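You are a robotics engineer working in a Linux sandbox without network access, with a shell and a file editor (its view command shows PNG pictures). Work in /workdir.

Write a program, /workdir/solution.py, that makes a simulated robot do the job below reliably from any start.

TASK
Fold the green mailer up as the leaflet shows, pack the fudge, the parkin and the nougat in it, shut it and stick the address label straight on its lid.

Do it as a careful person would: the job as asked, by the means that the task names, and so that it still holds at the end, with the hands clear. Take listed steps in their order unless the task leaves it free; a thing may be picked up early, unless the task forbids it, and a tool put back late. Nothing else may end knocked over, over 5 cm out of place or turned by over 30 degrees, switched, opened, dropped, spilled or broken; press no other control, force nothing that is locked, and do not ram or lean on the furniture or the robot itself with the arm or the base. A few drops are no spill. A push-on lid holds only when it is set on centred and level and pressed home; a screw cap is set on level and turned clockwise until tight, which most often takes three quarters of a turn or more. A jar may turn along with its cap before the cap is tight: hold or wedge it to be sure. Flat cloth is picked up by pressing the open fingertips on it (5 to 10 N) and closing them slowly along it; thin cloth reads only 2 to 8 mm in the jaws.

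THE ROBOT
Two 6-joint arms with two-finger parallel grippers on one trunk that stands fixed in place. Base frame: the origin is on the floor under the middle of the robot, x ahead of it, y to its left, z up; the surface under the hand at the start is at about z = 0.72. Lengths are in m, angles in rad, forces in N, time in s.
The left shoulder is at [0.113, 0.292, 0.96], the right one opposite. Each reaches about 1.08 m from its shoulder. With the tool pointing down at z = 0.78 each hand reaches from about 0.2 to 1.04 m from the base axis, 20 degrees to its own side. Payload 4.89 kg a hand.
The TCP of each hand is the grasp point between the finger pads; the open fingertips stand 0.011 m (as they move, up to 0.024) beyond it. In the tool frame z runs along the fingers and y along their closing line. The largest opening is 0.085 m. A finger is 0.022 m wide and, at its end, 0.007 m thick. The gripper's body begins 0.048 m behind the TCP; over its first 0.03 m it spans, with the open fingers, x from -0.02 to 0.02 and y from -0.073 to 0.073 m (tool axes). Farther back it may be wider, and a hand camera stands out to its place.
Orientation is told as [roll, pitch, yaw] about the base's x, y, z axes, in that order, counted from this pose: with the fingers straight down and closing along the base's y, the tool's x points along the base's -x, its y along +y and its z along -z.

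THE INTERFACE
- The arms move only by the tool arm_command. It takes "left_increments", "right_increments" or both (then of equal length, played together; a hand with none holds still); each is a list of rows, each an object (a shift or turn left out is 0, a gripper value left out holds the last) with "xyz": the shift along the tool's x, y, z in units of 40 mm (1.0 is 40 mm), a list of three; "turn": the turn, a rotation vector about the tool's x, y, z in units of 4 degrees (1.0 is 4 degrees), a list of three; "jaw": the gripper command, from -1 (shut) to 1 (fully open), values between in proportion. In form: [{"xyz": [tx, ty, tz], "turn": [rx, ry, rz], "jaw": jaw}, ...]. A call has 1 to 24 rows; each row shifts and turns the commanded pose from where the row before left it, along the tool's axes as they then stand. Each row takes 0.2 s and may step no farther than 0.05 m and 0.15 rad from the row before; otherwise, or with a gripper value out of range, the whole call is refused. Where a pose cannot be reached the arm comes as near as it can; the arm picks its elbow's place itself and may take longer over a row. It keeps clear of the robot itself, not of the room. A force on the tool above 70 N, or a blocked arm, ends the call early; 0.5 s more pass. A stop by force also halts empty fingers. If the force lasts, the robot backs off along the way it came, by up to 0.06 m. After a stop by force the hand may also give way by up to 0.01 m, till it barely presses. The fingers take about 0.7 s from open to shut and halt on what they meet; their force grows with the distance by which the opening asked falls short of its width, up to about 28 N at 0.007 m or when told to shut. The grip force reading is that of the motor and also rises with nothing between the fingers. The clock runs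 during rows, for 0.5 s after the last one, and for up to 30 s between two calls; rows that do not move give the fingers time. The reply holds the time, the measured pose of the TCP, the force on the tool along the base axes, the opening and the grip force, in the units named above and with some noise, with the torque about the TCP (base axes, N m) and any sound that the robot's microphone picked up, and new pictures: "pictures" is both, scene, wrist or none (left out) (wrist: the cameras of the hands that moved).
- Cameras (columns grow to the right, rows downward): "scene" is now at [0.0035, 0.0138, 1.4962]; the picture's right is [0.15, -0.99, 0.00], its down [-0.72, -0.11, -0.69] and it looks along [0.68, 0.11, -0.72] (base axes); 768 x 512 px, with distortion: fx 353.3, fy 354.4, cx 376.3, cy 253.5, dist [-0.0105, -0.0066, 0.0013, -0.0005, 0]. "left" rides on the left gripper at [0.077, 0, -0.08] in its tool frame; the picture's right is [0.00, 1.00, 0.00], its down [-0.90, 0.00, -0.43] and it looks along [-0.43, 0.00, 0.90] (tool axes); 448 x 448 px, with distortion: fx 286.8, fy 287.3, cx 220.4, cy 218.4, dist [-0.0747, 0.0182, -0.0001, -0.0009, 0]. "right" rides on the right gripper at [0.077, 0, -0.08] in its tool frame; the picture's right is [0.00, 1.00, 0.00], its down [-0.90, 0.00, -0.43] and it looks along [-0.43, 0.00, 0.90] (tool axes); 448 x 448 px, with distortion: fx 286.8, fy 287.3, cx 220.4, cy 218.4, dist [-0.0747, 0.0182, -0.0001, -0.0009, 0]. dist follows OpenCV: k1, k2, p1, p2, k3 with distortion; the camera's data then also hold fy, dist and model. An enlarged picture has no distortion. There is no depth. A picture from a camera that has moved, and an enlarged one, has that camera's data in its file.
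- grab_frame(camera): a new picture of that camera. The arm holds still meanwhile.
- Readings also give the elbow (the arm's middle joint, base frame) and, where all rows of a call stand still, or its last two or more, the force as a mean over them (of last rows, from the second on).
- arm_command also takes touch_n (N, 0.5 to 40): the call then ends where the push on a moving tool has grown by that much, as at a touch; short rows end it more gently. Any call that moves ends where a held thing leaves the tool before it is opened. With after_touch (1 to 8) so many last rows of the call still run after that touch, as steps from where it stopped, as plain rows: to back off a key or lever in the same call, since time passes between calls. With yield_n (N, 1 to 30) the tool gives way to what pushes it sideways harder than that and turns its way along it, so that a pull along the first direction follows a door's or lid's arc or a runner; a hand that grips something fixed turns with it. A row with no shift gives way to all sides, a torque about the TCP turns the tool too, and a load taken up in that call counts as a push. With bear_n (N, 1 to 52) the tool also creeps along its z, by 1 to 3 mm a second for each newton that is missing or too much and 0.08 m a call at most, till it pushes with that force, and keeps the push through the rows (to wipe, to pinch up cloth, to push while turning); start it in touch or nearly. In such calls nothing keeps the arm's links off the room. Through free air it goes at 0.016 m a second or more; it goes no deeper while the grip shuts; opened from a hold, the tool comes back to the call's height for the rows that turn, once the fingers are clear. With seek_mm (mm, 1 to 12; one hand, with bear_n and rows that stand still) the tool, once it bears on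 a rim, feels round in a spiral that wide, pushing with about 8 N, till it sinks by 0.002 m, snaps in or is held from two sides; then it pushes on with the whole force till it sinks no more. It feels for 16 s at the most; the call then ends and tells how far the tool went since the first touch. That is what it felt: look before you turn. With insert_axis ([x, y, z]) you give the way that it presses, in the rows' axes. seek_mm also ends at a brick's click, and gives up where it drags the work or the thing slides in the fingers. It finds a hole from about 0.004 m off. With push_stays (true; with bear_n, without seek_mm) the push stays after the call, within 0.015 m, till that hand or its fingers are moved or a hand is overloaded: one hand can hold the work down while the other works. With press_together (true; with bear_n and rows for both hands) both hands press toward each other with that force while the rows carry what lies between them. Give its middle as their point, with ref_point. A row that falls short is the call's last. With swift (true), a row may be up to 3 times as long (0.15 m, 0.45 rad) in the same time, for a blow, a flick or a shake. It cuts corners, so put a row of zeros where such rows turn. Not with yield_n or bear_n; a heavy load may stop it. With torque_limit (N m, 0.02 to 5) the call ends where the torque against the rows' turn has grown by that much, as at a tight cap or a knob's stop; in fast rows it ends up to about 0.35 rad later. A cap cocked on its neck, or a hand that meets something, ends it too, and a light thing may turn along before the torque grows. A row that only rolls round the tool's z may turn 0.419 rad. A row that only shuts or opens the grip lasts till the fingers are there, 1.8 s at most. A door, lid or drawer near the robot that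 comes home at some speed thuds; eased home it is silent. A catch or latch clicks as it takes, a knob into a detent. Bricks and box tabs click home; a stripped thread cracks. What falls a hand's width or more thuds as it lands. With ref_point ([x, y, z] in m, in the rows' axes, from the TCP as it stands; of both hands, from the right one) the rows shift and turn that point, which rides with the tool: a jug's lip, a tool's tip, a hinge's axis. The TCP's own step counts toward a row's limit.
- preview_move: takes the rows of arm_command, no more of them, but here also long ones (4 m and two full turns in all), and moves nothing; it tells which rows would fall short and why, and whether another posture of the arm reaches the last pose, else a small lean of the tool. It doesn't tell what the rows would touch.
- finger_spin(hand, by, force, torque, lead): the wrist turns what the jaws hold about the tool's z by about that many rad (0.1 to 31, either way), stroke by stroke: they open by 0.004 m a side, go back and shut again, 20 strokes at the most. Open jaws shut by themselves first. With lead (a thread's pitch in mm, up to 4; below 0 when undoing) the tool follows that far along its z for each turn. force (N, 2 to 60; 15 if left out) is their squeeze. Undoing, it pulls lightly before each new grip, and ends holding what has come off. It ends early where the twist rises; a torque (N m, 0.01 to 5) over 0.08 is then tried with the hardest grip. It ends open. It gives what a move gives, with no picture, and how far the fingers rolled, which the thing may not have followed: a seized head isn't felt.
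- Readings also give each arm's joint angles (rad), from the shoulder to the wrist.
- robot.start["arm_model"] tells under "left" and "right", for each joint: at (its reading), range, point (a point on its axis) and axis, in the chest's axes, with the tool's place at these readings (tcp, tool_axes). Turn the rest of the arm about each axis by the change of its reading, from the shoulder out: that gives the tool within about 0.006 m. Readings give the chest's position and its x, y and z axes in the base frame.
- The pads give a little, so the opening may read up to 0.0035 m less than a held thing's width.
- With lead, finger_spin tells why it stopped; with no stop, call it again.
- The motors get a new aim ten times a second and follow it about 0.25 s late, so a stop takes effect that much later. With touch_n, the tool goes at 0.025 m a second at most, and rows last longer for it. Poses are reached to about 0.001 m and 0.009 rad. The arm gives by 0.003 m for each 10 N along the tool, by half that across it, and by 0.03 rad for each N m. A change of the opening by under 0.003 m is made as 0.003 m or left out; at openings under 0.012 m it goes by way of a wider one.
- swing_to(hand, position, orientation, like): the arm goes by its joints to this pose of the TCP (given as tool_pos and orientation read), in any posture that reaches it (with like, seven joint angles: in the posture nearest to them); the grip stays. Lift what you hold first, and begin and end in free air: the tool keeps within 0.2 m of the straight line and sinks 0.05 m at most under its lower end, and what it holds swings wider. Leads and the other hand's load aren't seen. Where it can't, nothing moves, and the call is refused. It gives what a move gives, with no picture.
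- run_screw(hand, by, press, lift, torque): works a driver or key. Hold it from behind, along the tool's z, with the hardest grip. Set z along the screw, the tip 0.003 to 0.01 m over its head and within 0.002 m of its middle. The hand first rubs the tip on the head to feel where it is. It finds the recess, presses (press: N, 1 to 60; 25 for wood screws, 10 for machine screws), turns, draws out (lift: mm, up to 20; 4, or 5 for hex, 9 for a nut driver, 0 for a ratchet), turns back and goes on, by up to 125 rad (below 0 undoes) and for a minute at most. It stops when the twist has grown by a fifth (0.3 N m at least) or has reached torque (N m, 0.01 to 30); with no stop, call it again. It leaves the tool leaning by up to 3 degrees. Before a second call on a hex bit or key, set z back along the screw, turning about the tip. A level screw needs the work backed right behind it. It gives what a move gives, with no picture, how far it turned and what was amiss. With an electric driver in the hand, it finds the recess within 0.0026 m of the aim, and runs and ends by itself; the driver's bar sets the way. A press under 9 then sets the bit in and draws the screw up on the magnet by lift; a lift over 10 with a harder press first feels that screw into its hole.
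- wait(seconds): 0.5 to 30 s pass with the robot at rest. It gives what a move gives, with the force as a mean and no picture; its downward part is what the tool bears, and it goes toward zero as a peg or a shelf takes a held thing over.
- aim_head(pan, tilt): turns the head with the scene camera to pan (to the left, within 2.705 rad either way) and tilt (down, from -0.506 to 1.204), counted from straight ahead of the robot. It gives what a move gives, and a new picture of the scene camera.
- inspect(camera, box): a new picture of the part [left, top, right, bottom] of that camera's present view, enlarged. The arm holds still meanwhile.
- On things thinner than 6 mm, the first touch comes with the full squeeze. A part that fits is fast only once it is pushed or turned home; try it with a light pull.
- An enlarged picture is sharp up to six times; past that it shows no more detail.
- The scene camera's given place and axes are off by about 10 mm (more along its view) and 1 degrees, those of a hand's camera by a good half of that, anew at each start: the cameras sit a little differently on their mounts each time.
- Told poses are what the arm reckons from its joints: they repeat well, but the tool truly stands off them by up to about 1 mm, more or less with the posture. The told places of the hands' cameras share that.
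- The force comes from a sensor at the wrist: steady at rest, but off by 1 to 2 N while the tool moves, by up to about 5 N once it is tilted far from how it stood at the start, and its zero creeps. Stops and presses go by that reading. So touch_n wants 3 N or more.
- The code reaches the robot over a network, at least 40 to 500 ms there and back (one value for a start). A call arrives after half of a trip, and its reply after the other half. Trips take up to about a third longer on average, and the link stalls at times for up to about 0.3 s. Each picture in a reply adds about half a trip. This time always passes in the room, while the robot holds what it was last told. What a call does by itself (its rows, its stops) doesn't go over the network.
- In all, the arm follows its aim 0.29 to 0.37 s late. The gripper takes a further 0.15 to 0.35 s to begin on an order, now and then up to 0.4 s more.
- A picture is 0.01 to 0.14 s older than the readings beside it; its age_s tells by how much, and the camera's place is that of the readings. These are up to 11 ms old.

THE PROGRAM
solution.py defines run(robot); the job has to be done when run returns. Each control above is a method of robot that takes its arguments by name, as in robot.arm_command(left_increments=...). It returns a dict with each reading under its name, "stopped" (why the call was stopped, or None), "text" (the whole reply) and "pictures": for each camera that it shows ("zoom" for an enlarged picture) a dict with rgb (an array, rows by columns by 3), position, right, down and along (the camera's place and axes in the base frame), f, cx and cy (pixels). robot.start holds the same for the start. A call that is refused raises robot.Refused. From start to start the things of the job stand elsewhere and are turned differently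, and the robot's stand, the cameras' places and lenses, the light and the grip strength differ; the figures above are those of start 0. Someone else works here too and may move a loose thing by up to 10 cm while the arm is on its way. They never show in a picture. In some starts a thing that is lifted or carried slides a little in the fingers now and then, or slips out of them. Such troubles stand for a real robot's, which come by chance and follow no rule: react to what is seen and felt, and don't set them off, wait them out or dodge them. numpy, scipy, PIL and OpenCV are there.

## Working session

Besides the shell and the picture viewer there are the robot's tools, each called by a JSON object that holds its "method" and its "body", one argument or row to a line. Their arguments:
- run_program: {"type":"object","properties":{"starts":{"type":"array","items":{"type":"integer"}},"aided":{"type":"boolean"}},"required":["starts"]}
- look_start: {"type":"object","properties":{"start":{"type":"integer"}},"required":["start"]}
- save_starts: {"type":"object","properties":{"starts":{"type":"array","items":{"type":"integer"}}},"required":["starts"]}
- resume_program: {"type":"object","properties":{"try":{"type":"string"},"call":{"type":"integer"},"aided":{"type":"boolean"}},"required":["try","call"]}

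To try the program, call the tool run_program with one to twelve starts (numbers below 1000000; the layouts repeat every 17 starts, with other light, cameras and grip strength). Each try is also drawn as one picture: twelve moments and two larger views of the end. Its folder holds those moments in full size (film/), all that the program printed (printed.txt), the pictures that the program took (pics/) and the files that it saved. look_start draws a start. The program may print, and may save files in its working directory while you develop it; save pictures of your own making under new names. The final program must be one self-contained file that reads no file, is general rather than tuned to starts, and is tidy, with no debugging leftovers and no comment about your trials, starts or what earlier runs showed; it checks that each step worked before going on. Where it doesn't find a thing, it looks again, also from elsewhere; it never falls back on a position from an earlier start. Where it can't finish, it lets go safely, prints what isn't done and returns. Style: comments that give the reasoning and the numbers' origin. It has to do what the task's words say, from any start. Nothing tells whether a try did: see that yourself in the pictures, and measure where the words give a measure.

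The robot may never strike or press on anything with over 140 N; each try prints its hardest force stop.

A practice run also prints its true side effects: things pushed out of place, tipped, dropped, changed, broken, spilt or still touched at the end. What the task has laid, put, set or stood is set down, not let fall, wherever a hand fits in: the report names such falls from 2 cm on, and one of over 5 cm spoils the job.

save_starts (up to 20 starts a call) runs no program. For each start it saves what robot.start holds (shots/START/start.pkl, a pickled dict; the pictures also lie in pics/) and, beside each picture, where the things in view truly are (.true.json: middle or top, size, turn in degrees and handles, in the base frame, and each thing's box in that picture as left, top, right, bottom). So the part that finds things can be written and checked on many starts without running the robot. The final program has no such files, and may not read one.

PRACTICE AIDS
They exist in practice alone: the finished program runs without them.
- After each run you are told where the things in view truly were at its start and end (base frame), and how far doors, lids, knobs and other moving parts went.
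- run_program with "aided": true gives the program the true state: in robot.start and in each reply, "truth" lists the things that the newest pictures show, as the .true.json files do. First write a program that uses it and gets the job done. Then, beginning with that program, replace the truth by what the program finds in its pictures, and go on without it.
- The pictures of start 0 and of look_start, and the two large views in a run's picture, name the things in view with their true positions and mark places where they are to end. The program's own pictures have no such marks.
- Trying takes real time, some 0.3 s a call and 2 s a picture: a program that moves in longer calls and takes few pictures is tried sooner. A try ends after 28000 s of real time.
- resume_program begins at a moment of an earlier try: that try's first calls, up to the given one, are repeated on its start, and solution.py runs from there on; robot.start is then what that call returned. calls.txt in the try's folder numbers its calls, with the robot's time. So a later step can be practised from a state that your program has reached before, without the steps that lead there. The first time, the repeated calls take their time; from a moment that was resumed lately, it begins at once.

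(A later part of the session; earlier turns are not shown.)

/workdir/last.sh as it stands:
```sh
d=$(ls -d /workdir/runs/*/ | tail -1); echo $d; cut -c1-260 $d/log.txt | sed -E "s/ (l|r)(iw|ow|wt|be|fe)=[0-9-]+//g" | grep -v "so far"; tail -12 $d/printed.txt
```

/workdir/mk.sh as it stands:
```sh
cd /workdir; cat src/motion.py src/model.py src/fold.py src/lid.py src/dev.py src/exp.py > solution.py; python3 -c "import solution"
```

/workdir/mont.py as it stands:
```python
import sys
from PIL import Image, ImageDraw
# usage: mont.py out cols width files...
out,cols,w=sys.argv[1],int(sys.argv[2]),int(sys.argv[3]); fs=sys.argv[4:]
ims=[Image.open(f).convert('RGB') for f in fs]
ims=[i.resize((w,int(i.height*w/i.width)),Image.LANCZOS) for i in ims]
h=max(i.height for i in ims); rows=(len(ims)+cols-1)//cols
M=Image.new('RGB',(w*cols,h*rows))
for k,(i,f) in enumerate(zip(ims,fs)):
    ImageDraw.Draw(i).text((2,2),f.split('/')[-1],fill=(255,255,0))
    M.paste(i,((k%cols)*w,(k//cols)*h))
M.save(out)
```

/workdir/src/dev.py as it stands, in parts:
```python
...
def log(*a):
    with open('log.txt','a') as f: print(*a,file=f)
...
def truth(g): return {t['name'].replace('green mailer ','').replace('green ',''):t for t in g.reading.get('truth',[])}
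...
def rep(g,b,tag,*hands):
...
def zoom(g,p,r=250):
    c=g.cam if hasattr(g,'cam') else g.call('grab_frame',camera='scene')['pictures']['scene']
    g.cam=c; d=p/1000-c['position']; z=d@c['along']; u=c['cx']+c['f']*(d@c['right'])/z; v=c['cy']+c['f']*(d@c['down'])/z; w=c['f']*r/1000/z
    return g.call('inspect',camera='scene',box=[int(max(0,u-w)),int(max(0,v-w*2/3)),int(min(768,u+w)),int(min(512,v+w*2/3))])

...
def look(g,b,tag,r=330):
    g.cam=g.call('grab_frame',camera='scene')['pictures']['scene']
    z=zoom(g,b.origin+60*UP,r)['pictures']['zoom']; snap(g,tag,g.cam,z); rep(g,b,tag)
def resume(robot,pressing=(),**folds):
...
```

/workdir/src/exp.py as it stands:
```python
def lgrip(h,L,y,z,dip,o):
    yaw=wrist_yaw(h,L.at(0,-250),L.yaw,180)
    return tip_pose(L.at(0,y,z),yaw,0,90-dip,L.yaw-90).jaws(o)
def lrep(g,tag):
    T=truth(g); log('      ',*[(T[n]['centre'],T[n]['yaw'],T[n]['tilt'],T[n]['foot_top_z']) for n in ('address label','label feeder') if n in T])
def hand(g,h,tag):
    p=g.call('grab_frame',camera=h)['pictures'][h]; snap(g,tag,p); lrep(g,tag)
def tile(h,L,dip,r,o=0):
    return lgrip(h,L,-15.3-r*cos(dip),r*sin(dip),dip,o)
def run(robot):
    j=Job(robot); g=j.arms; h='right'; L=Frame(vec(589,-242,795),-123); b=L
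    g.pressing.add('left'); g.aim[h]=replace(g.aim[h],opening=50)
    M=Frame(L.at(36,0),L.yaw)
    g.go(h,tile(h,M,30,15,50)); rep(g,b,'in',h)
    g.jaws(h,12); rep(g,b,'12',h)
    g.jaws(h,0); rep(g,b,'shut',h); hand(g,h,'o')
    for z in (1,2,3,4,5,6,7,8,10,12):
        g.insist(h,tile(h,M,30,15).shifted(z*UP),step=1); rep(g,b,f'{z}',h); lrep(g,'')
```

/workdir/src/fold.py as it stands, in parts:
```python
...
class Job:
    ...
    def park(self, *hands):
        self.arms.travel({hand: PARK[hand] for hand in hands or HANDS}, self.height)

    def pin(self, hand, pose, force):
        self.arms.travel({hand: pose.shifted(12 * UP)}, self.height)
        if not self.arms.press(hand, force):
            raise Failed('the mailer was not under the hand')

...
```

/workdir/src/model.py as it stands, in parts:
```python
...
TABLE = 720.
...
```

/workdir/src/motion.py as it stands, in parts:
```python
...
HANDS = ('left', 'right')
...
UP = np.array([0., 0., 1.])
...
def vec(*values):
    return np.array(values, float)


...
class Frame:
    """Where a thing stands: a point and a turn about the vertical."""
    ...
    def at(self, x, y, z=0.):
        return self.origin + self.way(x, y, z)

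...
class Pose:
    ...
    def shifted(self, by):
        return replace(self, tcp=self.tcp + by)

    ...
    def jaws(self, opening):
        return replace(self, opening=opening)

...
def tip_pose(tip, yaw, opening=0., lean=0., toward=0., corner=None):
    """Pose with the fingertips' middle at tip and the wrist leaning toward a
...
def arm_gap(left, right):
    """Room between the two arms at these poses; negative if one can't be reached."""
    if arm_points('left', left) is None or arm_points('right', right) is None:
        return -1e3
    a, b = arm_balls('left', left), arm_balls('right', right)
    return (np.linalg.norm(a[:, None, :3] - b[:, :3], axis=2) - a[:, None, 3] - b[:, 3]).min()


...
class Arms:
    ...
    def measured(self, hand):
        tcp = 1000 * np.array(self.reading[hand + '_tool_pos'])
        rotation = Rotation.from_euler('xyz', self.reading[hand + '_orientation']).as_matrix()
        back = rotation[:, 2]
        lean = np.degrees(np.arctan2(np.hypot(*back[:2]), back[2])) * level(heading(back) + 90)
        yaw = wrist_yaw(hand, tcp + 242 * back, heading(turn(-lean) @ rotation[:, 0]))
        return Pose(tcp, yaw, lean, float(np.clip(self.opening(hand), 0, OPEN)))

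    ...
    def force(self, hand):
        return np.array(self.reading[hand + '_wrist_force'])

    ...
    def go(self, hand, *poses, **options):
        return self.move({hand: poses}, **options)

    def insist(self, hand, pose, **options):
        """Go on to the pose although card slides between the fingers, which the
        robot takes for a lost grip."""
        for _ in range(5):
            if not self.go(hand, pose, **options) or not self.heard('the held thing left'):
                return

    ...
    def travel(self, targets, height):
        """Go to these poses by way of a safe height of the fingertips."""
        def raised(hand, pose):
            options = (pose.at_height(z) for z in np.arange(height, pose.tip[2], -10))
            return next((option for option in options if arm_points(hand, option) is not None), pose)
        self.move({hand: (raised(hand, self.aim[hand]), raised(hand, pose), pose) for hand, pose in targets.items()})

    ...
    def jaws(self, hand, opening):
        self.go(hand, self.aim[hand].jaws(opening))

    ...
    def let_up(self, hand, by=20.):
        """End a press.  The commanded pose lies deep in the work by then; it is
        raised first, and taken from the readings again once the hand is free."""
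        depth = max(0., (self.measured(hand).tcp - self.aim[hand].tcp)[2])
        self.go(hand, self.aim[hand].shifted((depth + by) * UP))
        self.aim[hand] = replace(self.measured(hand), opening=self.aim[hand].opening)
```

```bash
cd /workdir; for r in 017 018 019 020 021 022 023 024 025; do echo "== $r"; sed -n '/^def run/,$p' runs/${r}_start0/solution.py; done; cat tmp/lay.py; ls shots/0 shots/0/pics
```

```text
== 017
def run(robot):
    j=Job(robot); g=j.arms; b=j.box=tbox(g)
    gap,hand,along,yaw,pin=j.plan_front(b); log(gap,hand,along,yaw,pin)
    j.park(); look(g,b,'flat',400)
    j.pin(OTHER[hand],pin,45); rep(g,b,'pin',OTHER[hand])
    f=front_flap(b)
    j.crack(hand,f,along,yaw,26,6)
    g.go(hand,*f.sweep(along,yaw,steps(5,147,5))); rep(g,b,'push',hand)
    g.go(hand,*f.bend(along,yaw,steps(147,70,10),15)); g.go(hand,g.aim[hand].shifted(30*f.out)); rep(g,b,f'  rest',hand)
    g.let_up(OTHER[hand]); rep(g,b,'up',OTHER[hand])
    j.park(); look(g,b,'front',400)
    j.box=tbox(g); j.carry(Frame(vec(520,0,720),-90)); b=j.box; look(g,b,'square',400)
    b=j.box=tbox(g)
    spot=b.at(-158,-22,CARD)
    j.pin('left',tip_pose(spot,wrist_yaw('left',spot,-90),0,35,b.yaw+180,corner=-UP),35); rep(g,b,'pin','left')
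    f=back_flap(b); hand='right'; yaw=180; along=45
    j.crack(hand,f,along,yaw,28,4)
    for a0,a1 in((5,50),(50,100),(100,130),(130,147)):
        g.go(hand,*f.sweep(along,yaw,steps(a0,a1,3),30)); rep(g,b,f'push {a1}',hand)
    g.go(hand,*f.bend(along,yaw,steps(147,70,8),30)); g.go(hand,g.aim[hand].shifted(60*f.out)); rep(g,b,f'  rest',hand)
    g.let_up('left'); j.height=TABLE+310; j.park(); look(g,b,'back',400)
== 018
def run(robot):
    j=Job(robot); g=j.arms; b=j.box=Frame(vec(650,95,720),-128.); b.origin=b.at(-1,2)
    hand,along,yaw='left',28,-38; g.pressing.add('right')
    f=front_flap(b)
    g.go(hand,*f.sweep(along,yaw,steps(5,90,5))); a0=90
    for a,t in ((90,0),(90,10),(120,0),(120,0),(120,5),(120,20),(132,0),(132,10),(132,0),(140,10)):
        g.go(hand,*f.bend(along,yaw,steps(a0,a,6),15)); rep(g,b,f'push {a}',hand)
        if t: g.call('wait',seconds=t); rep(g,b,f' held {t}',hand)
        a0=max(a-70,40) 
        g.go(hand,*f.sweep(along,yaw,steps(a,a0-10,10))); rep(g,b,f'    rest')
        g.go(hand,*f.sweep(along,yaw,steps(a0-10,80,10))); a0=80
    g.go(hand,*f.sweep(along,yaw,steps(80,50,10))); rep(g,b,f'    rest')
    g.call('wait',seconds=20); rep(g,b,f'    rest')
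== 019
def run(robot):
    j=Job(robot); g=j.arms; b=j.box=Frame(vec(650,95,720),-128.); b.origin=b.at(-1,2)
    hand,along,yaw='left',28,-38; g.pressing.add('right'); g.aim['right']=g.aim['right'].shifted(-22*UP)
    f=front_flap(b)
    g.go(hand,*f.sweep(along,yaw,steps(5,143,6))); g.call('wait',seconds=8); rep(g,b,'push',hand)
    g.go(hand,*f.bend(along,yaw,steps(143,70,12),15),f.bend(along,yaw,[70],15)[0].shifted(30*f.out)); rep(g,b,f'  rest',hand)
    g.let_up(OTHER[hand]); rep(g,b,'up',OTHER[hand])
    j.park(); look(g,b,'front',400)
    j.box=tbox(g); j.carry(Frame(vec(520,0,720),-90)); b=j.box; look(g,b,'square',400)
    b=j.box=tbox(g)
    spot=b.at(-158,-22,CARD)
    j.pin('left',tip_pose(spot,wrist_yaw('left',spot,-90),0,35,b.yaw+180,corner=-UP),35); rep(g,b,'pin','left')
    f=back_flap(b); hand='right'; yaw=180; along=45
    j.crack(hand,f,along,yaw,28,4)
    for a0,a1 in((5,50),(50,100),(100,130),(130,143)):
        g.go(hand,*f.sweep(along,yaw,steps(a0,a1,4),30)); rep(g,b,f'push {a1}',hand)
    g.call('wait',seconds=8); rep(g,b,'push',hand)
    g.go(hand,*f.bend(along,yaw,steps(143,70,8),30)); g.go(hand,g.aim[hand].shifted(60*f.out)); rep(g,b,f'  rest',hand)
    g.let_up('left'); j.height=TABLE+310; j.park(); look(g,b,'back',400)
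== 020
def run(robot):
    j=Job(robot); g=j.arms
    j.box=tbox(g); j.carry(Frame(vec(480,0,720),-90)); b=j.box; look(g,b,'square',400)
    b=j.box=tbox(g)
    spot=b.at(-158,-22,CARD)
    j.pin('left',tip_pose(spot,wrist_yaw('left',spot,-90),0,35,b.yaw+180,corner=-UP),30); rep(g,b,'pin','left')
    f=back_flap(b); hand='right'; yaw=180; along=35
    j.crack(hand,f,along,yaw,25,4)
    for a0,a1 in((5,50),(50,100),(100,130),(130,143)):
        g.go(hand,*f.sweep(along,yaw,steps(a0,a1,4),30)); rep(g,b,f'push {a1}',hand)
    g.call('wait',seconds=8); rep(g,b,'push',hand)
    g.go(hand,*f.bend(along,yaw,steps(143,70,8),30)); g.go(hand,g.aim[hand].shifted(50*f.out),g.aim[hand].shifted(50*f.out+b.way(320,0,40))); rep(g,b,f'  rest',hand)
    g.let_up('left'); j.park(); look(g,b,'back',400)
== 021
def run(robot):
    j=Job(robot); g=j.arms; g.pressing.add('left'); b=j.box=Frame(vec(478,1,720),-90.)
    hand='right'; f=back_flap(b)
    zoom(g,b.at(0,200),170)
    edge=g.aim[hand]; log(b.to_local(edge.tip))
    radius=f.length-4
    for a0,a1 in((0,0),(0,1),(1,3),(3,6),(6,9),(9,12),(12,15),(15,18),(18,21),(21,25)):
        g.go(hand,*[edge.shifted((radius*cos(a)-f.length)*f.out+radius*sin(a)*UP) for a in steps(a0,a1,0.7)]); rep(g,b,f'{a1}',hand)
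    zoom(g,b.at(0,200),170)
== 022
def run(robot):
    j=Job(robot); g=j.arms; g.pressing.add('left'); g.aim['left']=g.aim['left'].shifted(-14*UP); b=j.box=Frame(vec(478,1,720),-90.)
    g.aim['right']=replace(g.aim['right'],opening=0)
    zoom(g,b.at(0,130),230)
    f=back_flap(b); hand='right'; yaw=180; along=20
    a=j.pry(hand,f,along,yaw,3)
    for a0,a1 in((a,a),(a,15),(15,30),(30,50),(50,100),(100,130),(130,143)):
        g.go(hand,*f.sweep(along,yaw,steps(a0,a1,3),30),swing=3 if a1==a else 8); rep(g,b,f'push {a1}',hand)
    g.call('wait',seconds=8); rep(g,b,'push',hand)
    g.go(hand,*f.bend(along,yaw,steps(143,70,8),30)); g.go(hand,g.aim[hand].shifted(50*f.out),tip_pose(b.at(320,170,130),90)); rep(g,b,f'  rest',hand)
    g.let_up('left'); j.park(); look(g,b,'back',400)
== 023
def run(robot):
    j=Job(robot); g=j.arms; g.pressing.add('left'); g.aim['left']=g.aim['left'].shifted(-14*UP); b=j.box=Frame(vec(478,1,720),-90.)
    g.aim['right']=replace(g.aim['right'],opening=0)
    zoom(g,b.at(0,130),230)
    f=back_flap(b); hand='right'; yaw=180; along=10
    a=j.pry(hand,f,along,yaw,3)
    for a0,a1 in((a,a),(a,15),(15,22),(22,30),(30,50),(50,70),(70,100),(100,130),(130,143)):
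        g.go(hand,*f.sweep(along,yaw,steps(a0,a1,3),30),swing=3 if a1==a else 8); rep(g,b,f'push {a1}',hand)
    g.call('wait',seconds=8); rep(g,b,'push',hand)
    g.go(hand,*f.bend(along,yaw,steps(143,70,8),30)); g.go(hand,g.aim[hand].shifted(50*f.out),tip_pose(b.at(320,170,130),90)); rep(g,b,f'  rest',hand)
    g.let_up('left'); j.park(); look(g,b,'back',400)
== 024
def run(robot):
    j=Job(robot); g=j.arms; b=j.box=tbox(g)
    for h in HANDS: g.aim[h]=replace(g.aim[h],opening=0)
    for hand in HANDS:
        o=OTHER[hand]; s=SIDE[o]
        zoom(g,b.at(SIDE[hand]*170,0,30),130)
        j.pin(o,tip_pose(b.at(45*s,-8,CARD),90*s,0,10,-90*s),25); rep(g,b,'pin',o)
        j.fold_ear(hand,-1,83); j.fold_ear(hand,1,80)
        if hand=='left': g.let_up(o); j.park(); look(g,b,'ears',300)
    j.fold_side('right')
    g.let_up('left'); j.park(); look(g,b,'side',300)
== 025
def run(robot):
    j=Job(robot); g=j.arms; b=j.box=tbox(g); j.folds={'front':83,'back':80}
    for h in HANDS: g.aim[h]=replace(g.aim[h],opening=0)
    for hand in HANDS:
        o=OTHER[hand]; s=SIDE[o]
        zoom(g,b.at(SIDE[hand]*170,0,30),130)
        j.pin(o,tip_pose(b.at(45*s,-2,CARD),90*s,0,8,-90*s),25); rep(g,b,'pin',o)
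        j.fold_ear(hand,'front'); j.fold_ear(hand,'back')
        if hand=='left': g.let_up(o); j.park(); look(g,b,'ears',300)
    j.fold_side('right')
    g.let_up('left'); j.park(); look(g,b,'side',300)
import json,numpy as np,cv2,sys
sys.path.insert(0,'/workdir')
from solution import *
ims=[]
for s in range(17):
    T={t['name']:t for t in json.load(open(f'/workdir/shots/{s}/pics/000_scene.true.json'))['things']}
    im=np.full((250,330,3),255,np.uint8)
    def P(p): p=np.array(p); return np.c_[165-p[:,1]/4.2,290-p[:,0]/4.2].astype(np.int32)
    def fr(t): return Frame(vec(t['centre'][0]*1000,t['centre'][1]*1000,720),t['yaw'])
    def rect(f,a,b,c,dy=0): cv2.fillPoly(im,[P(f.to_world([(x*a/2,y*b/2+dy,0) for x,y in((1,1),(-1,1),(-1,-1),(1,-1))]))],c)
    b=fr(T['green mailer'])
    for n,(p,o) in PANELS.items(): cv2.fillPoly(im,[P(b.to_world(o))],(90,170,90))
    g=Frame(vec(480,0,720),-90)
    for n,(p,o) in PANELS.items(): cv2.polylines(im,[P(g.to_world(o))],True,(255,0,0))
    for n,c in(('fudge',(0,200,220)),('parkin',(0,0,200)),('nougat',(200,150,255))):
        if n in T: rect(fr(T[n]),T[n]['size'][0]*1000,T[n]['size'][1]*1000,c)
    if 'address label' in T:
        f=fr(T['address label']); rect(f,120,118,(40,40,40),37); rect(f,100,92,(200,200,200))
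    cv2.putText(im,str(s),(5,20),0,.7,(0,0,0)); cv2.rectangle(im,(0,0),(329,249),(0,0,0))
    ims.append(im)
ims+=[ims[0]*0]*3
cv2.imwrite('/workdir/tmp/a.png',np.vstack([np.hstack(ims[i*4:i*4+4]) for i in range(5)]))
shots/0:
pics
start.pkl

shots/0/pics:
000_left.json
000_left.png
000_left.true.json
000_right.json
000_right.png
000_right.true.json
000_scene.json
000_scene.png
000_scene.true.json
```

View /workdir/start0/pics/000_scene.png

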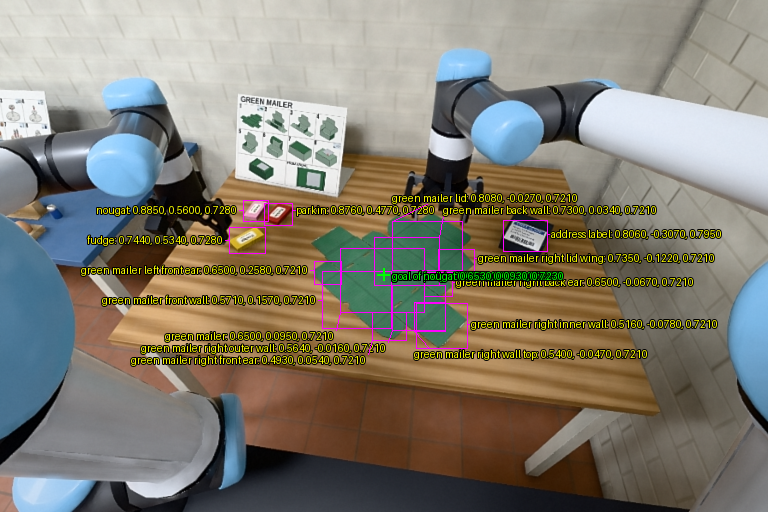

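```bash
cd /workdir; sed -n '/^def run/,$p' runs/042_start0/solution.py; cat runs/044_start16/log.txt | cut -c1-200; cat runs/042_start0/log.txt | cut -c1-200; tail -30 runs/042_start0/calls.txt
```

```text
def run(robot):
    j,g,b=resume(robot,front=89,back=89)
    j.height=TABLE+200; h='right'
    L=Frame(vec(806,-307,795),-115); M=Frame(L.at(36,0),L.yaw); D=32
    g.travel({h:tile(h,M,D,55,50)},j.height)
    g.aim[h]=replace(g.measured(h),opening=50)
    g.go(h,tile(h,M,D,15,50),step=10)
    g.jaws(h,0); rep(g,L,f'jaws f={g.reading[h+"_finger_force"]}',h); hand(g,h,'gripped')
    for z in (2,5,10,25,50,80):
        g.insist(h,tile(h,M,D,15).shifted(z*UP),step=5); rep(g,L,f'lift {z}',h); hand(g,h,'p')
        if g.force(h)[2]<-8: return
    zoom(g,L.at(0,0,50),130)
    T=Frame(b.at(18+36,0,76),b.yaw)
    g.go(h,tile(h,T,D,15).shifted(80*UP),step=20,swing=4); rep(g,b,'over',h); hand(g,h,'over'); zoom(g,b.at(0,0,100),130)
[1 36s] in |r tip=[ 35.8 -30.9 8.8] e=[-0.3 0.3 -0.3] F=[ 0.8 -1. 1.6] o=50.0 box=[-268. -239. -74.],-15.0,0
[2 37s] 12 |r tip=[ 35.9 -28.8 7.4] e=[-0.2 -0.6 -0. ] F=[ 0.5 -1. 1.3] o=12.0 box=[-268. -239. -74.],-15.0,0
[3 39s] shut |r tip=[ 35.9 -27.9 7. ] e=[-0.2 0.4 -0.5] F=[ 0.2 -1.2 1.9] o=0.4 box=[-268. -239. -74.],-15.0,0
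       ([0.59, -0.242, 0.803], -123.0, 0, [0.794, 0.811]) ([0.619, -0.262, 0.757], -123.0, 0, [0.72, 0.795])
[5 40s] 1 |r tip=[ 35.9 -27.9 7. ] e=[-0.2 0.4 -1.5] F=[0.1 0.8 1.3] o=0.4 box=[-268. -239. -74.],-15.0,0
       ([0.59, -0.242, 0.803], -123.0, 0, [0.794, 0.811]) ([0.619, -0.262, 0.757], -123.0, 0, [0.72, 0.795])
[6 40s] 2 |r tip=[ 35.8 -27.9 7.3] e=[-0.4 0.5 -2.1] F=[-1. 0.5 -2.2] o=0.4 box=[-268. -239. -74.],-15.0,0
       ([0.59, -0.242, 0.803], -123.0, 0, [0.794, 0.812]) ([0.619, -0.262, 0.757], -123.0, 0, [0.72, 0.795])
[7 42s] 3 |r tip=[ 35.6 -27.9 7.6] e=[-0.5 0.5 -2.7] F=[-1.2 -0.3 -6.2] o=0.4 box=[-268. -239. -74.],-15.0,0
       ([0.59, -0.242, 0.803], -123.0, 0, [0.794, 0.812]) ([0.619, -0.262, 0.757], -123.0, 0, [0.72, 0.795])
[8 42s] 4 |r tip=[ 35.9 -27.8 8.3] e=[-0.2 0.7 -2.9] F=[-0.8 -1.8 -9.2] o=0.8 box=[-268. -239. -74.],-15.0,0
       ([0.591, -0.242, 0.804], -123.0, 0, [0.794, 0.813]) ([0.619, -0.262, 0.758], -123.0, 0, [0.72, 0.795])
[9 43s] 5 |r tip=[ 35.9 -27.5 8.8] e=[-0.2 0.9 -3.4] F=[ -1.6 -1. -10. ] o=1.1 box=[-268. -239. -74.],-15.0,0
       ([0.591, -0.242, 0.804], -123.0, 0, [0.794, 0.813]) ([0.62, -0.262, 0.758], -123.0, 0, [0.72, 0.795])
[10 44s] 6 |r tip=[ 35.7 -26.8 9.6] e=[-0.4 1.6 -3.6] F=[ -3.3 1.1 -13. ] o=1.5 box=[-268. -239. -74.],-15.0,0
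       ([0.591, -0.242, 0.805], -123.0, 0, [0.795, 0.815]) ([0.62, -0.262, 0.758], -123.0, 0, [0.72, 0.796])
[11 45s] 7 |r tip=[ 35.7 -26.4 10.3] e=[-0.4 2. -3.9] F=[ -3.4 1.5 -13.5] o=1.5 box=[-268. -239. -74.],-15.0,0
       ([0.591, -0.242, 0.805], -123.0, 0, [0.795, 0.815]) ([0.62, -0.262, 0.758], -123.0, 0, [0.72, 0.796])
[12 46s] 8 |r tip=[ 35.5 -26.3 10.6] e=[-0.6 2.1 -4.6] F=[ -2.3 2.2 -13.9] o=2.1 box=[-268. -239. -74.],-15.0,0
       ([0.592, -0.242, 0.805], -123.0, 0, [0.795, 0.816]) ([0.62, -0.262, 0.758], -123.0, 0, [0.72, 0.796])
[13 47s] 10 |r tip=[ 35.3 -26.9 16.8] e=[-0.7 1.4 -0.6] F=[ 1. -1.6 3.8] o=0.4 box=[-268. -239. -74.],-15.0,0
       ([0.591, -0.242, 0.808], -123.0, 10, [0.795, 0.821]) ([0.619, -0.262, 0.757], -123.0, 0, [0.72, 0.795])
[14 48s] 12 |r tip=[ 36.3 -28. 19.5] e=[ 0.2 0.3 -0. ] F=[ 0.8 -1.5 1.1] o=0.4 box=[-268. -239. -74.],-15.0,0
       ([0.59, -0.242, 0.809], -123.0, 13, [0.795, 0.823]) ([0.619, -0.262, 0.757], -123.0, 0, [0.72, 0.795])
[3 707s] jaws f=20.3 |r tip=[ 35.9 -27.8 8.2] e=[-0.1 0.1 0.2] F=[-0.2 -1.7 0.3] o=0.5 bw=91 l=90 riw=96 rlw=96 row=90 rwt=84 box=[-145. -427. -74.],-91.0,0
       ([0.808, -0.307, 0.803], -115.0, 0, [0.794, 0.812]) ([0.84, -0.323, 0.757], -115.0, 0, [0.72, 0.795])
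[5 709s] lift 2 |r tip=[ 36. -27.7 8.4] e=[-0. 0.3 -1.6] F=[-0.4 -2.3 -2.3] o=0.5 bw=91 l=90 riw=96 row=90 rwt=84
       ([0.808, -0.307, 0.803], -115.0, 0, [0.794, 0.812]) ([0.84, -0.323, 0.757], -115.0, 0, [0.72, 0.795])
[7 711s] lift 5 |r tip=[ 36.1 -27.2 9. ] e=[ 0.1 0.9 -3.8] F=[ -2.3 0.5 -10.8] o=0.7 bw=91 l=90 riw=96 row=90 rwt=84
       ([0.809, -0.307, 0.804], -115.0, 0, [0.794, 0.813]) ([0.84, -0.323, 0.757], -115.0, 0, [0.72, 0.795])
269 655.9 s arm_command
270 656.3 s grab_frame
271 656.8 s inspect
272 659.0 s arm_command
273 661.6 s arm_command
274 663.2 s arm_command
275 664.8 s arm_command
276 665.2 s inspect
277 667.4 s arm_command
278 670.4 s arm_command
279 672.6 s arm_command
280 674.2 s arm_command
281 676.4 s arm_command
282 677.8 s arm_command
283 679.2 s arm_command
284 680.6 s arm_command
285 681.9 s arm_command
286 682.2 s inspect
287 691.2 s wait
288 693.9 s arm_command
289 695.3 s arm_command
290 699.4 s arm_command
291 703.3 s arm_command
292 705.3 s arm_command
293 707.3 s arm_command
294 707.7 s grab_frame
295 709.1 s arm_command
296 709.4 s grab_frame
297 710.8 s arm_command
298 711.2 s grab_frame
```

```bash
cd /workdir; python3 - <<'E'
s=open('src/exp.py').read()
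s=s[:s.index('def run')]+'''def run(robot):
    j,g,b=resume(robot,front=89,back=89)
    j.height=TABLE+200; h='right'
    L=Frame(vec(806,-307,795),-115); M=Frame(L.at(36,0),L.yaw); D=32
    g.travel({h:tile(h,M,D,55,50)},j.height)
    g.aim[h]=replace(g.measured(h),opening=50)
    g.go(h,tile(h,M,D,15,50),step=10)
    g.jaws(h,0); rep(g,L,f'jaws f={g.reading[h+"_finger_force"]}',h); hand(g,h,'gripped')
    for z in (14,25,50,80):
        g.insist(h,tile(h,M,D,15).shifted(z*UP)); rep(g,L,f'lift {z}',h); hand(g,h,'p')
        if g.force(h)[2]<-8: return
    zoom(g,L.at(0,0,50),130)
    T=Frame(b.at(18+36,0,76),b.yaw)
    g.go(h,tile(h,T,D,15).shifted(80*UP),step=20,swing=4); rep(g,b,'over',h); hand(g,h,'over'); zoom(g,b.at(0,0,100),130)
'''
open('src/exp.py','w').write(s)
E
sh mk.sh
```

```text
(no output)
```

{"method": "resume_program", "body": {
  "try": "034_start0",
  "call": 290,
  "aided": true
}}

```text
start 0: the program ran to its end; ended at 722 s after 17 calls; force stops 0; side effects: tuck label is still touched; picture: runs/045_start0/film.png
truly, at the start (base frame, m): green mailer middle [0.65, 0.095, 0.721], turned -128.0 degrees; fudge middle [0.744, 0.534, 0.728], turned 142.0 degrees; green mailer inside top [0.653, 0.093, 0.723], turned -128.0 degrees; parkin middle [0.876, 0.477, 0.728], turned 165.0 degrees; nougat middle [0.885, 0.56, 0.728], turned 175.0 degrees; address label middle [0.806, -0.307, 0.795], turned -115.0 degrees; green mailer right outer wall middle [0.564, -0.016, 0.721], turned to 0.0 degrees (shut 90.0, open 0.0); green mailer right wall top middle [0.54, -0.047, 0.721], turned to 0.0 degrees (shut 90.0, open 0.0); green mailer right inner wall middle [0.516, -0.078, 0.721], turned to 0.0 degrees (shut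 90.0, open 0.0); green mailer right back ear middle [0.65, -0.067, 0.721], turned to 0.0 degrees (shut 90.0, open 0.0); green mailer right front ear middle [0.493, 0.054, 0.721], turned to -0.0 degrees (shut 90.0, open 0.0); green mailer back wall middle [0.73, 0.034, 0.721], turned to -0.0 degrees (shut 90.0, open 0.0); green mailer front wall middle [0.571, 0.157, 0.721], turned to 0.0 degrees (shut 90.0, open 0.0); green mailer right lid wing middle [0.735, -0.122, 0.721], turned to 0.0 degrees (shut 90.0, open 0.0); green mailer left front ear middle [0.65, 0.258, 0.721], turned to -0.0 degrees (shut 90.0, open 0.0); green mailer lid middle [0.808, -0.027, 0.721], turned to -0.0 degrees (shut 90.0, open 0.0)
truly, at the end (base frame, m): green mailer middle [0.48, 0.005, 0.721], turned -91.0 degrees; address label middle [0.47, -0.015, 0.859], turned -85.0 degrees; green mailer right wall top middle [0.478, -0.095, 0.795], turned to 83.5 degrees (shut 90.0, open 0.0); green mailer lid middle [0.48, 0.005, 0.793], turned to 90.0 degrees (shut 90.0, open 0.0); green mailer right lid wing middle [0.479, -0.084, 0.766], turned to 96.3 degrees (shut 90.0, open 0.0); green mailer right front ear middle [0.443, -0.095, 0.757], turned to 89.6 degrees (shut 90.0, open 0.0); green mailer tuck flap middle [0.419, 0.006, 0.759], turned to 89.7 degrees (shut 90.0, open 0.0); green mailer front wall middle [0.416, 0.006, 0.758], turned to 89.3 degrees (shut 90.0, open 0.0); green mailer right inner wall middle [0.479, -0.091, 0.759], turned to 95.9 degrees (shut 90.0, open 0.0); green mailer right outer wall middle [0.478, -0.098, 0.758], turned to 89.7 degrees (shut 90.0, open 0.0); green mailer back wall middle [0.543, 0.004, 0.758], turned to 91.0 degrees (shut 90.0, open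 0.0); green mailer left wall top middle [0.482, 0.105, 0.795], turned to 81.1 degrees (shut 90.0, open 0.0); green mailer left lid wing middle [0.482, 0.094, 0.766], turned to 96.6 degrees (shut 90.0, open 0.0); green mailer left front ear middle [0.446, 0.106, 0.757], turned to 89.6 degrees (shut 90.0, open 0.0); green mailer left inner wall middle [0.482, 0.101, 0.76], turned to 98.3 degrees (shut 90.0, open 0.0); green mailer left outer wall middle [0.482, 0.109, 0.758], turned to 89.7 degrees (shut 90.0, open 0.0)
truly, parts that move: green mailer right outer wall turns from 90 (shut) to 0 (open) degrees: 0 at the start, 0 to 89.7 on the way, 89.7 at the end; green mailer right wall top turns from 90 (shut) to 0 (open) degrees: 0 at the start, 0 to 83.5 on the way, 83.5 at the end; green mailer right inner wall turns from 90 (shut) to 0 (open) degrees: 0 at the start, 0 to 95.9 on the way, 95.9 at the end; green mailer right back ear turns from 90 (shut) to 0 (open) degrees: 0 at the start, 0 to 0 on the way, 0 at the end; green mailer right front ear turns from 90 (shut) to 0 (open) degrees: -0 at the start, -0 to 89.6 on the way, 89.6 at the end; green mailer back wall turns from 90 (shut) to 0 (open) degrees: -0 at the start, -0 to 91 on the way, 91 at the end; green mailer front wall turns from 90 (shut) to 0 (open) degrees: 0 at the start, 0 to 89.3 on the way, 89.3 at the end; green mailer right lid wing turns from 90 (shut) to 0 (open) degrees: 0 at the start, 0 to 96.3 on the way, 96.3 at the end
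```

```bash
cd /workdir; cat runs/045_start0/log.txt | cut -c1-220; ls runs/045_start0/pics; cd runs/045_start0/pics; python3 ../../../mont.py /workdir/tmp/a.png 3 480 $(ls *.png | tail -6)
```

```text
[3 707s] jaws f=20.3 |r tip=[ 36.1 -27.6 8.2] e=[0.2 0.4 0.2] F=[ 0.1 -1.3 0.5] o=0.5 bw=91 l=90 riw=96 rlw=96 row=90 rwt=84 box=[-145. -427. -74.],-91.0,0
       ([0.808, -0.307, 0.803], -115.0, 0, [0.794, 0.812]) ([0.84, -0.323, 0.757], -115.0, 0, [0.72, 0.795])
[5 709s] lift 14 |r tip=[ 36.2 -27.7 22.6] e=[0.3 0.3 0.6] F=[-0.2 -2. -0.8] o=0.5 bw=91 l=90 riw=96 row=90 rwt=84
       ([0.808, -0.307, 0.811], -115.0, 15, [0.795, 0.826]) ([0.839, -0.323, 0.757], -116.0, 0, [0.72, 0.795])
[7 711s] lift 25 |r tip=[ 36. -27.4 32.8] e=[ 0.1 0.6 -0.2] F=[ 0.3 -1.3 -1.1] o=0.5 bw=91 l=90 riw=96 row=90 rwt=84
       ([0.806, -0.307, 0.816], -115.0, 24, [0.795, 0.837]) ([0.839, -0.323, 0.757], -116.0, 0, [0.72, 0.795])
[9 713s] lift 50 |r tip=[ 36.1 -27.5 58.2] e=[0.2 0.5 0.2] F=[-0.1 -1.6 -0.9] o=0.5 bw=91 l=90 riw=96 row=90 rwt=84
       ([0.797, -0.304, 0.831], -110.0, 46, [0.795, 0.867]) ([0.839, -0.323, 0.757], -116.0, 0, [0.72, 0.795])
[11 714s] lift 80 |r tip=[ 36.3 -28.1 88.3] e=[ 0.4 -0.1 0.3] F=[-0.3 -1.2 -1. ] o=0.5 bw=91 l=90 riw=96 row=90 rwt=84
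       ([0.796, -0.304, 0.86], -109.0, 45, [0.823, 0.896]) ([0.839, -0.323, 0.757], -116.0, 0, [0.72, 0.795])
[15 721s] over |r tip=[ 54.5 -29.2 163.1] e=[ 0.6 -1.2 -0.9] F=[ 0. -1.7 -0.7] o=0.5 bw=91 fw=89 liw=98 llw=97 low=90 lwt=81 l=90 riw=96 row=90 rwt=84 tf=90
       ([0.47, -0.015, 0.859], -85.0, 45, [0.823, 0.896])
356_right.json
356_right.png
358_right.json
358_right.png
360_right.json
360_right.png
362_right.json
362_right.png
364_right.json
364_right.png
365_scene.json
365_scene.png
366_zoom.json
366_zoom.png
368_right.json
368_right.png
369_zoom.json
369_zoom.png
```

View /workdir/tmp/a.png

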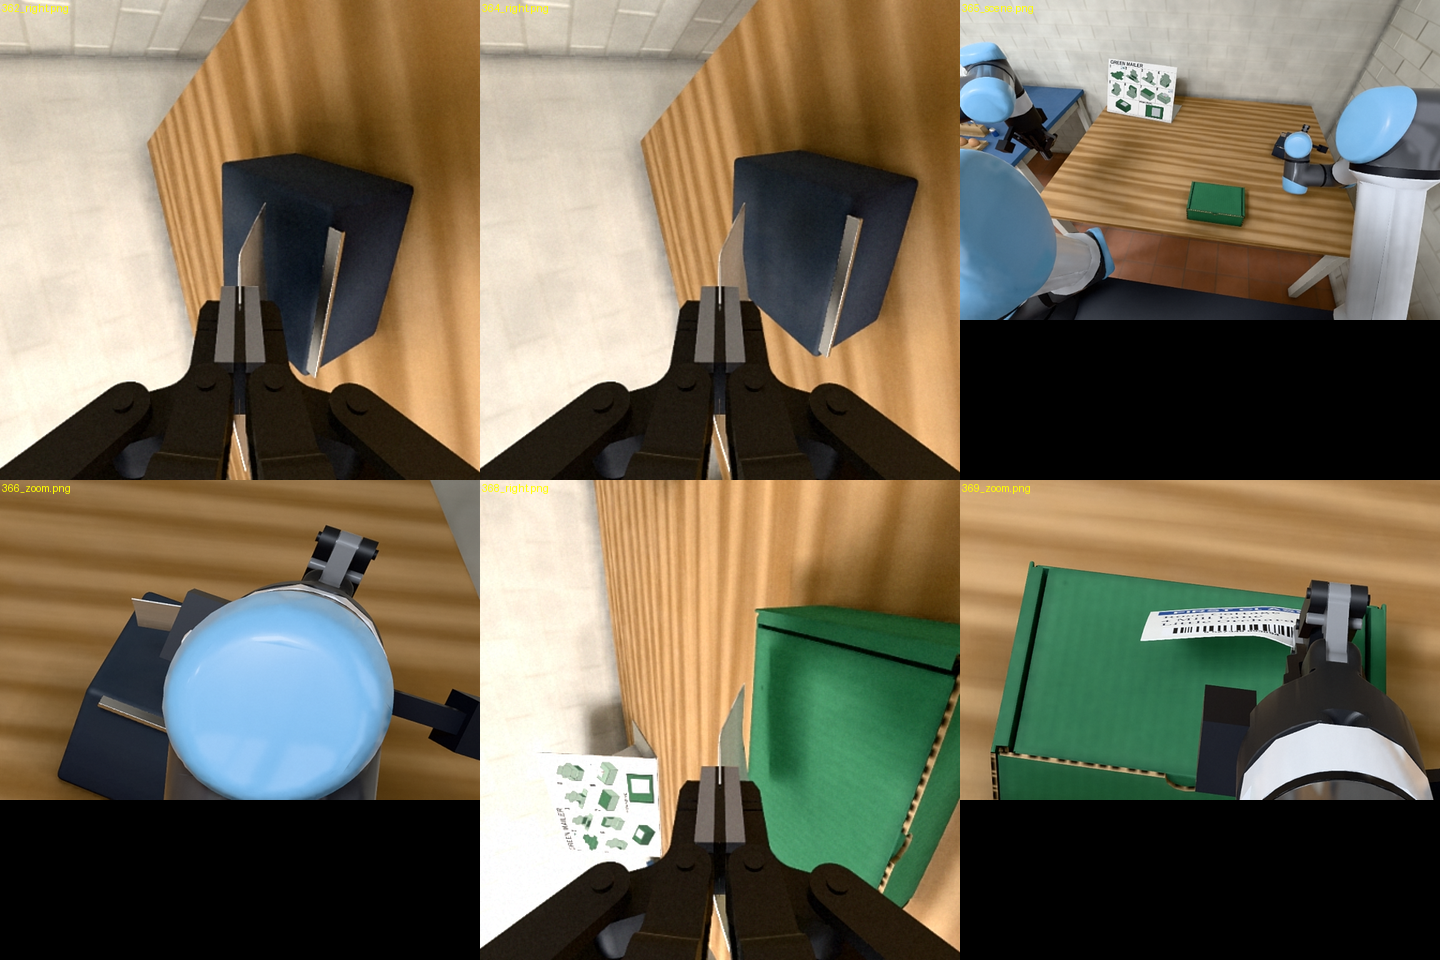

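```bash
cd /workdir; python3 - <<'E'
s=open('src/exp.py').read()
s=s[:s.index('def run')]+'''def run(robot):
    j=Job(robot); g=j.arms; b=j.box=Frame(vec(480,5,720),-91.); j.folds=dict(front=89,back=91)
    for h in HANDS: g.aim[h]=replace(g.aim[h],opening=0)
    j.height=TABLE+200; h='right'; D=32
    T=Frame(b.at(18+36,0,75),b.yaw)
    for z in (50,40,30,20,10,5,2,0):
        g.insist(h,tile(h,T,D,15).shifted(z*UP),step=5); rep(g,b,f'z {z}',h); zoom(g,b.at(0,0,80),110); lrep(g,'')
    hand(g,h,'laid')
    p=tip_pose(b.at(10,18,75),-90,0,20,90)
    log(arm_gap(p,g.aim[h]))
    j.pin('left',p,6); rep(g,b,'pin','left'); zoom(g,b.at(0,0,80),110); lrep(g,'')
    g.jaws(h,12); rep(g,b,'open',h); zoom(g,b.at(0,0,80),110); lrep(g,'')
    g.insist(h,tile(h,T,D,55,12),step=5); rep(g,b,'out',h); zoom(g,b.at(0,0,80),110); lrep(g,'')
    g.let_up('left'); j.park(); look(g,b,'label',130); lrep(g,'')
    log(truth(g)['address label'])
'''
open('src/exp.py','w').write(s)
E
sh mk.sh; tail -2 runs/045_start0/calls.txt
```

```text
306 721.6 s grab_frame
307 722.1 s inspect
```

{"method": "resume_program", "body": {
  "try": "045_start0",
  "call": 307,
  "aided": true
}}

```text
start 0: the program ran to its end; ended at 762 s after 31 calls; force stops 0; side effects: none; picture: runs/046_start0/film.png
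truly, at the start (base frame, m): green mailer middle [0.65, 0.095, 0.721], turned -128.0 degrees; fudge middle [0.744, 0.534, 0.728], turned 142.0 degrees; green mailer inside top [0.653, 0.093, 0.723], turned -128.0 degrees; parkin middle [0.876, 0.477, 0.728], turned 165.0 degrees; nougat middle [0.885, 0.56, 0.728], turned 175.0 degrees; address label middle [0.806, -0.307, 0.795], turned -115.0 degrees; green mailer right outer wall middle [0.564, -0.016, 0.721], turned to 0.0 degrees (shut 90.0, open 0.0); green mailer right wall top middle [0.54, -0.047, 0.721], turned to 0.0 degrees (shut 90.0, open 0.0); green mailer right inner wall middle [0.516, -0.078, 0.721], turned to 0.0 degrees (shut 90.0, open 0.0); green mailer right back ear middle [0.65, -0.067, 0.721], turned to 0.0 degrees (shut 90.0, open 0.0); green mailer right front ear middle [0.493, 0.054, 0.721], turned to -0.0 degrees (shut 90.0, open 0.0); green mailer back wall middle [0.73, 0.034, 0.721], turned to -0.0 degrees (shut 90.0, open 0.0); green mailer front wall middle [0.571, 0.157, 0.721], turned to 0.0 degrees (shut 90.0, open 0.0); green mailer right lid wing middle [0.735, -0.122, 0.721], turned to 0.0 degrees (shut 90.0, open 0.0); green mailer left front ear middle [0.65, 0.258, 0.721], turned to -0.0 degrees (shut 90.0, open 0.0); green mailer lid middle [0.808, -0.027, 0.721], turned to -0.0 degrees (shut 90.0, open 0.0)
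truly, at the end (base frame, m): green mailer middle [0.479, 0.005, 0.721], turned -91.0 degrees; address label middle [0.479, -0.013, 0.794], turned -92.0 degrees
truly, parts that move: green mailer right outer wall turns from 90 (shut) to 0 (open) degrees: 0 at the start, 0 to 89.7 on the way, 89.7 at the end; green mailer right wall top turns from 90 (shut) to 0 (open) degrees: 0 at the start, 0 to 83.5 on the way, 83.5 at the end; green mailer right inner wall turns from 90 (shut) to 0 (open) degrees: 0 at the start, 0 to 95.9 on the way, 95.9 at the end; green mailer right back ear turns from 90 (shut) to 0 (open) degrees: 0 at the start, 0 to 0 on the way, 0 at the end; green mailer right front ear turns from 90 (shut) to 0 (open) degrees: -0 at the start, -0 to 89.6 on the way, 89.6 at the end; green mailer back wall turns from 90 (shut) to 0 (open) degrees: -0 at the start, -0 to 91 on the way, 91 at the end; green mailer front wall turns from 90 (shut) to 0 (open) degrees: 0 at the start, 0 to 89.3 on the way, 89.3 at the end; green mailer right lid wing turns from 90 (shut) to 0 (open) degrees: 0 at the start, 0 to 96.3 on the way, 96.3 at the end
```

```bash
cd /workdir; sh last.sh | cut -c1-420 | head -40; cd runs/046_start0/pics; python3 ../../../mont.py /workdir/tmp/a.png 4 380 $(ls *zoom.png | tail -12)
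```

```text
/workdir/runs/046_start0/
[1 724s] z 50 |r tip=[ 53.9 -28. 133.6] e=[-0.2 0. 0.6] F=[-0.3 -1.4 -0.1] o=0.5 bw=91 fw=89 llw=97 l=90 rlw=96 tf=90 box=[0. 0. 1.],-91.0,0
       ([0.472, -0.014, 0.831], -87.0, 45, [0.795, 0.867])
[4 727s] z 40 |r tip=[ 53.9 -28.2 123.8] e=[-0.2 -0.2 0.8] F=[-0.1 -1.8 -0.4] o=0.5 bw=91 fw=89 llw=97 l=90 rlw=96 tf=90 box=[0. 0. 1.],-91.0,0
       ([0.475, -0.013, 0.825], -89.0, 38, [0.795, 0.854])
[6 729s] z 30 |r tip=[ 54.1 -28.4 113.5] e=[-0. -0.4 0.5] F=[-0.4 -1.7 -0.3] o=0.5 bw=91 fw=89 llw=97 l=90 rlw=96 tf=90 box=[0. 0. 1.],-91.0,0
       ([0.478, -0.013, 0.819], -91.0, 29, [0.796, 0.843])
[8 731s] z 20 |r tip=[ 54.1 -28.5 104.1] e=[-0. -0.5 1.1] F=[-0.1 -1.6 -0.6] o=0.5 bw=91 fw=89 llw=97 l=90 rlw=96 tf=90 box=[0. 0. 1.],-91.0,0
       ([0.479, -0.013, 0.814], -91.0, 20, [0.796, 0.833])
[10 733s] z 10 |r tip=[ 54.2 -28.7 94.3] e=[ 0.1 -0.7 1.3] F=[-0.4 -1.5 -0.5] o=0.5 bw=91 fw=89 llw=97 l=90 rlw=96 tf=90 box=[0. 0. 1.],-91.0,0
       ([0.48, -0.013, 0.809], -92.0, 11, [0.796, 0.823])
[12 735s] z 5 |r tip=[ 54. -28.6 89.2] e=[-0.1 -0.6 1.2] F=[-0.6 -1.5 -0.5] o=0.5 bw=91 fw=89 llw=97 l=90 rlw=96 tf=90 box=[0. 0. 1.],-91.0,0
       ([0.48, -0.013, 0.807], -92.0, 7, [0.796, 0.818])
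[14 737s] z 2 |r tip=[ 54.1 -28.5 86. ] e=[-0. -0.5 1. ] F=[-0.5 -1.8 -0.2] o=0.5 bw=91 fw=89 llw=97 l=90 rlw=96 tf=90 box=[0. 0. 1.],-91.0,0
       ([0.48, -0.013, 0.805], -92.0, 5, [0.795, 0.815])
[16 739s] z 0 |r tip=[ 53.9 -28.7 84.1] e=[-0.2 -0.7 1.1] F=[-0.5 -1.6 -0.4] o=0.5 bw=91 fw=89 llw=97 l=90 rlw=96 tf=90 box=[0. 0. 1.],-91.0,0
       ([0.48, -0.013, 0.804], -92.0, 1, [0.795, 0.813])
       ([0.48, -0.013, 0.804], -92.0, 1, [0.795, 0.813])
43.063773538513885
   [20]> stopped in row 6 (left hand): the force on the tool changed by as much as was asked; the commanded pose now lies on the row's line, as far along as the tool got
[22 748s] pin |l tip=[10.1 16.9 80. ] e=[ 0. -1. 2.5] F=[-0.4 -0.7 6.3] o=0.0 bw=91 fw=89 llw=97 l=90 rlw=96 tf=90 box=[0. 0. 1.],-91.0,0
       ([0.48, -0.013, 0.803], -92.0, 1, [0.794, 0.812])
[24 751s] open |r tip=[ 54.1 -28.6 83.9] e=[-0.1 -0.2 0.8] F=[-0.2 -1.9 -0.6] o=12.0 bw=91 fw=89 llw=97 l=91 rlw=96 tf=88 box=[ 0. -1. 1.],-91.0,0
       ([0.479, -0.013, 0.8], -92.0, 2, [0.792, 0.808])
[26 754s] out |r tip=[ 53.9 -61.5 104.2] e=[-0.1 0.4 0.2] F=[-0.4 -1.4 -0.6] o=12.0 bw=91 fw=89 llw=97 l=91 rlw=96 tf=88 box=[ 0. -1. 1.],-91.0,0
       ([0.479, -0.013, 0.794], -92.0, 2, [0.792, 0.797])
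[31 760s] label box=[ 0. -1. 1.],-91.0,0
       ([0.479, -0.013, 0.794], -92.0, 2, [0.792, 0.797])
{'name': 'address label', 'centre': [0.479, -0.013, 0.794], 'size': [0.1, 0.092, 0.0], 'yaw': -92.0, 'tilt': 2, 'foot_top_z': [0.792, 0.797]}
```

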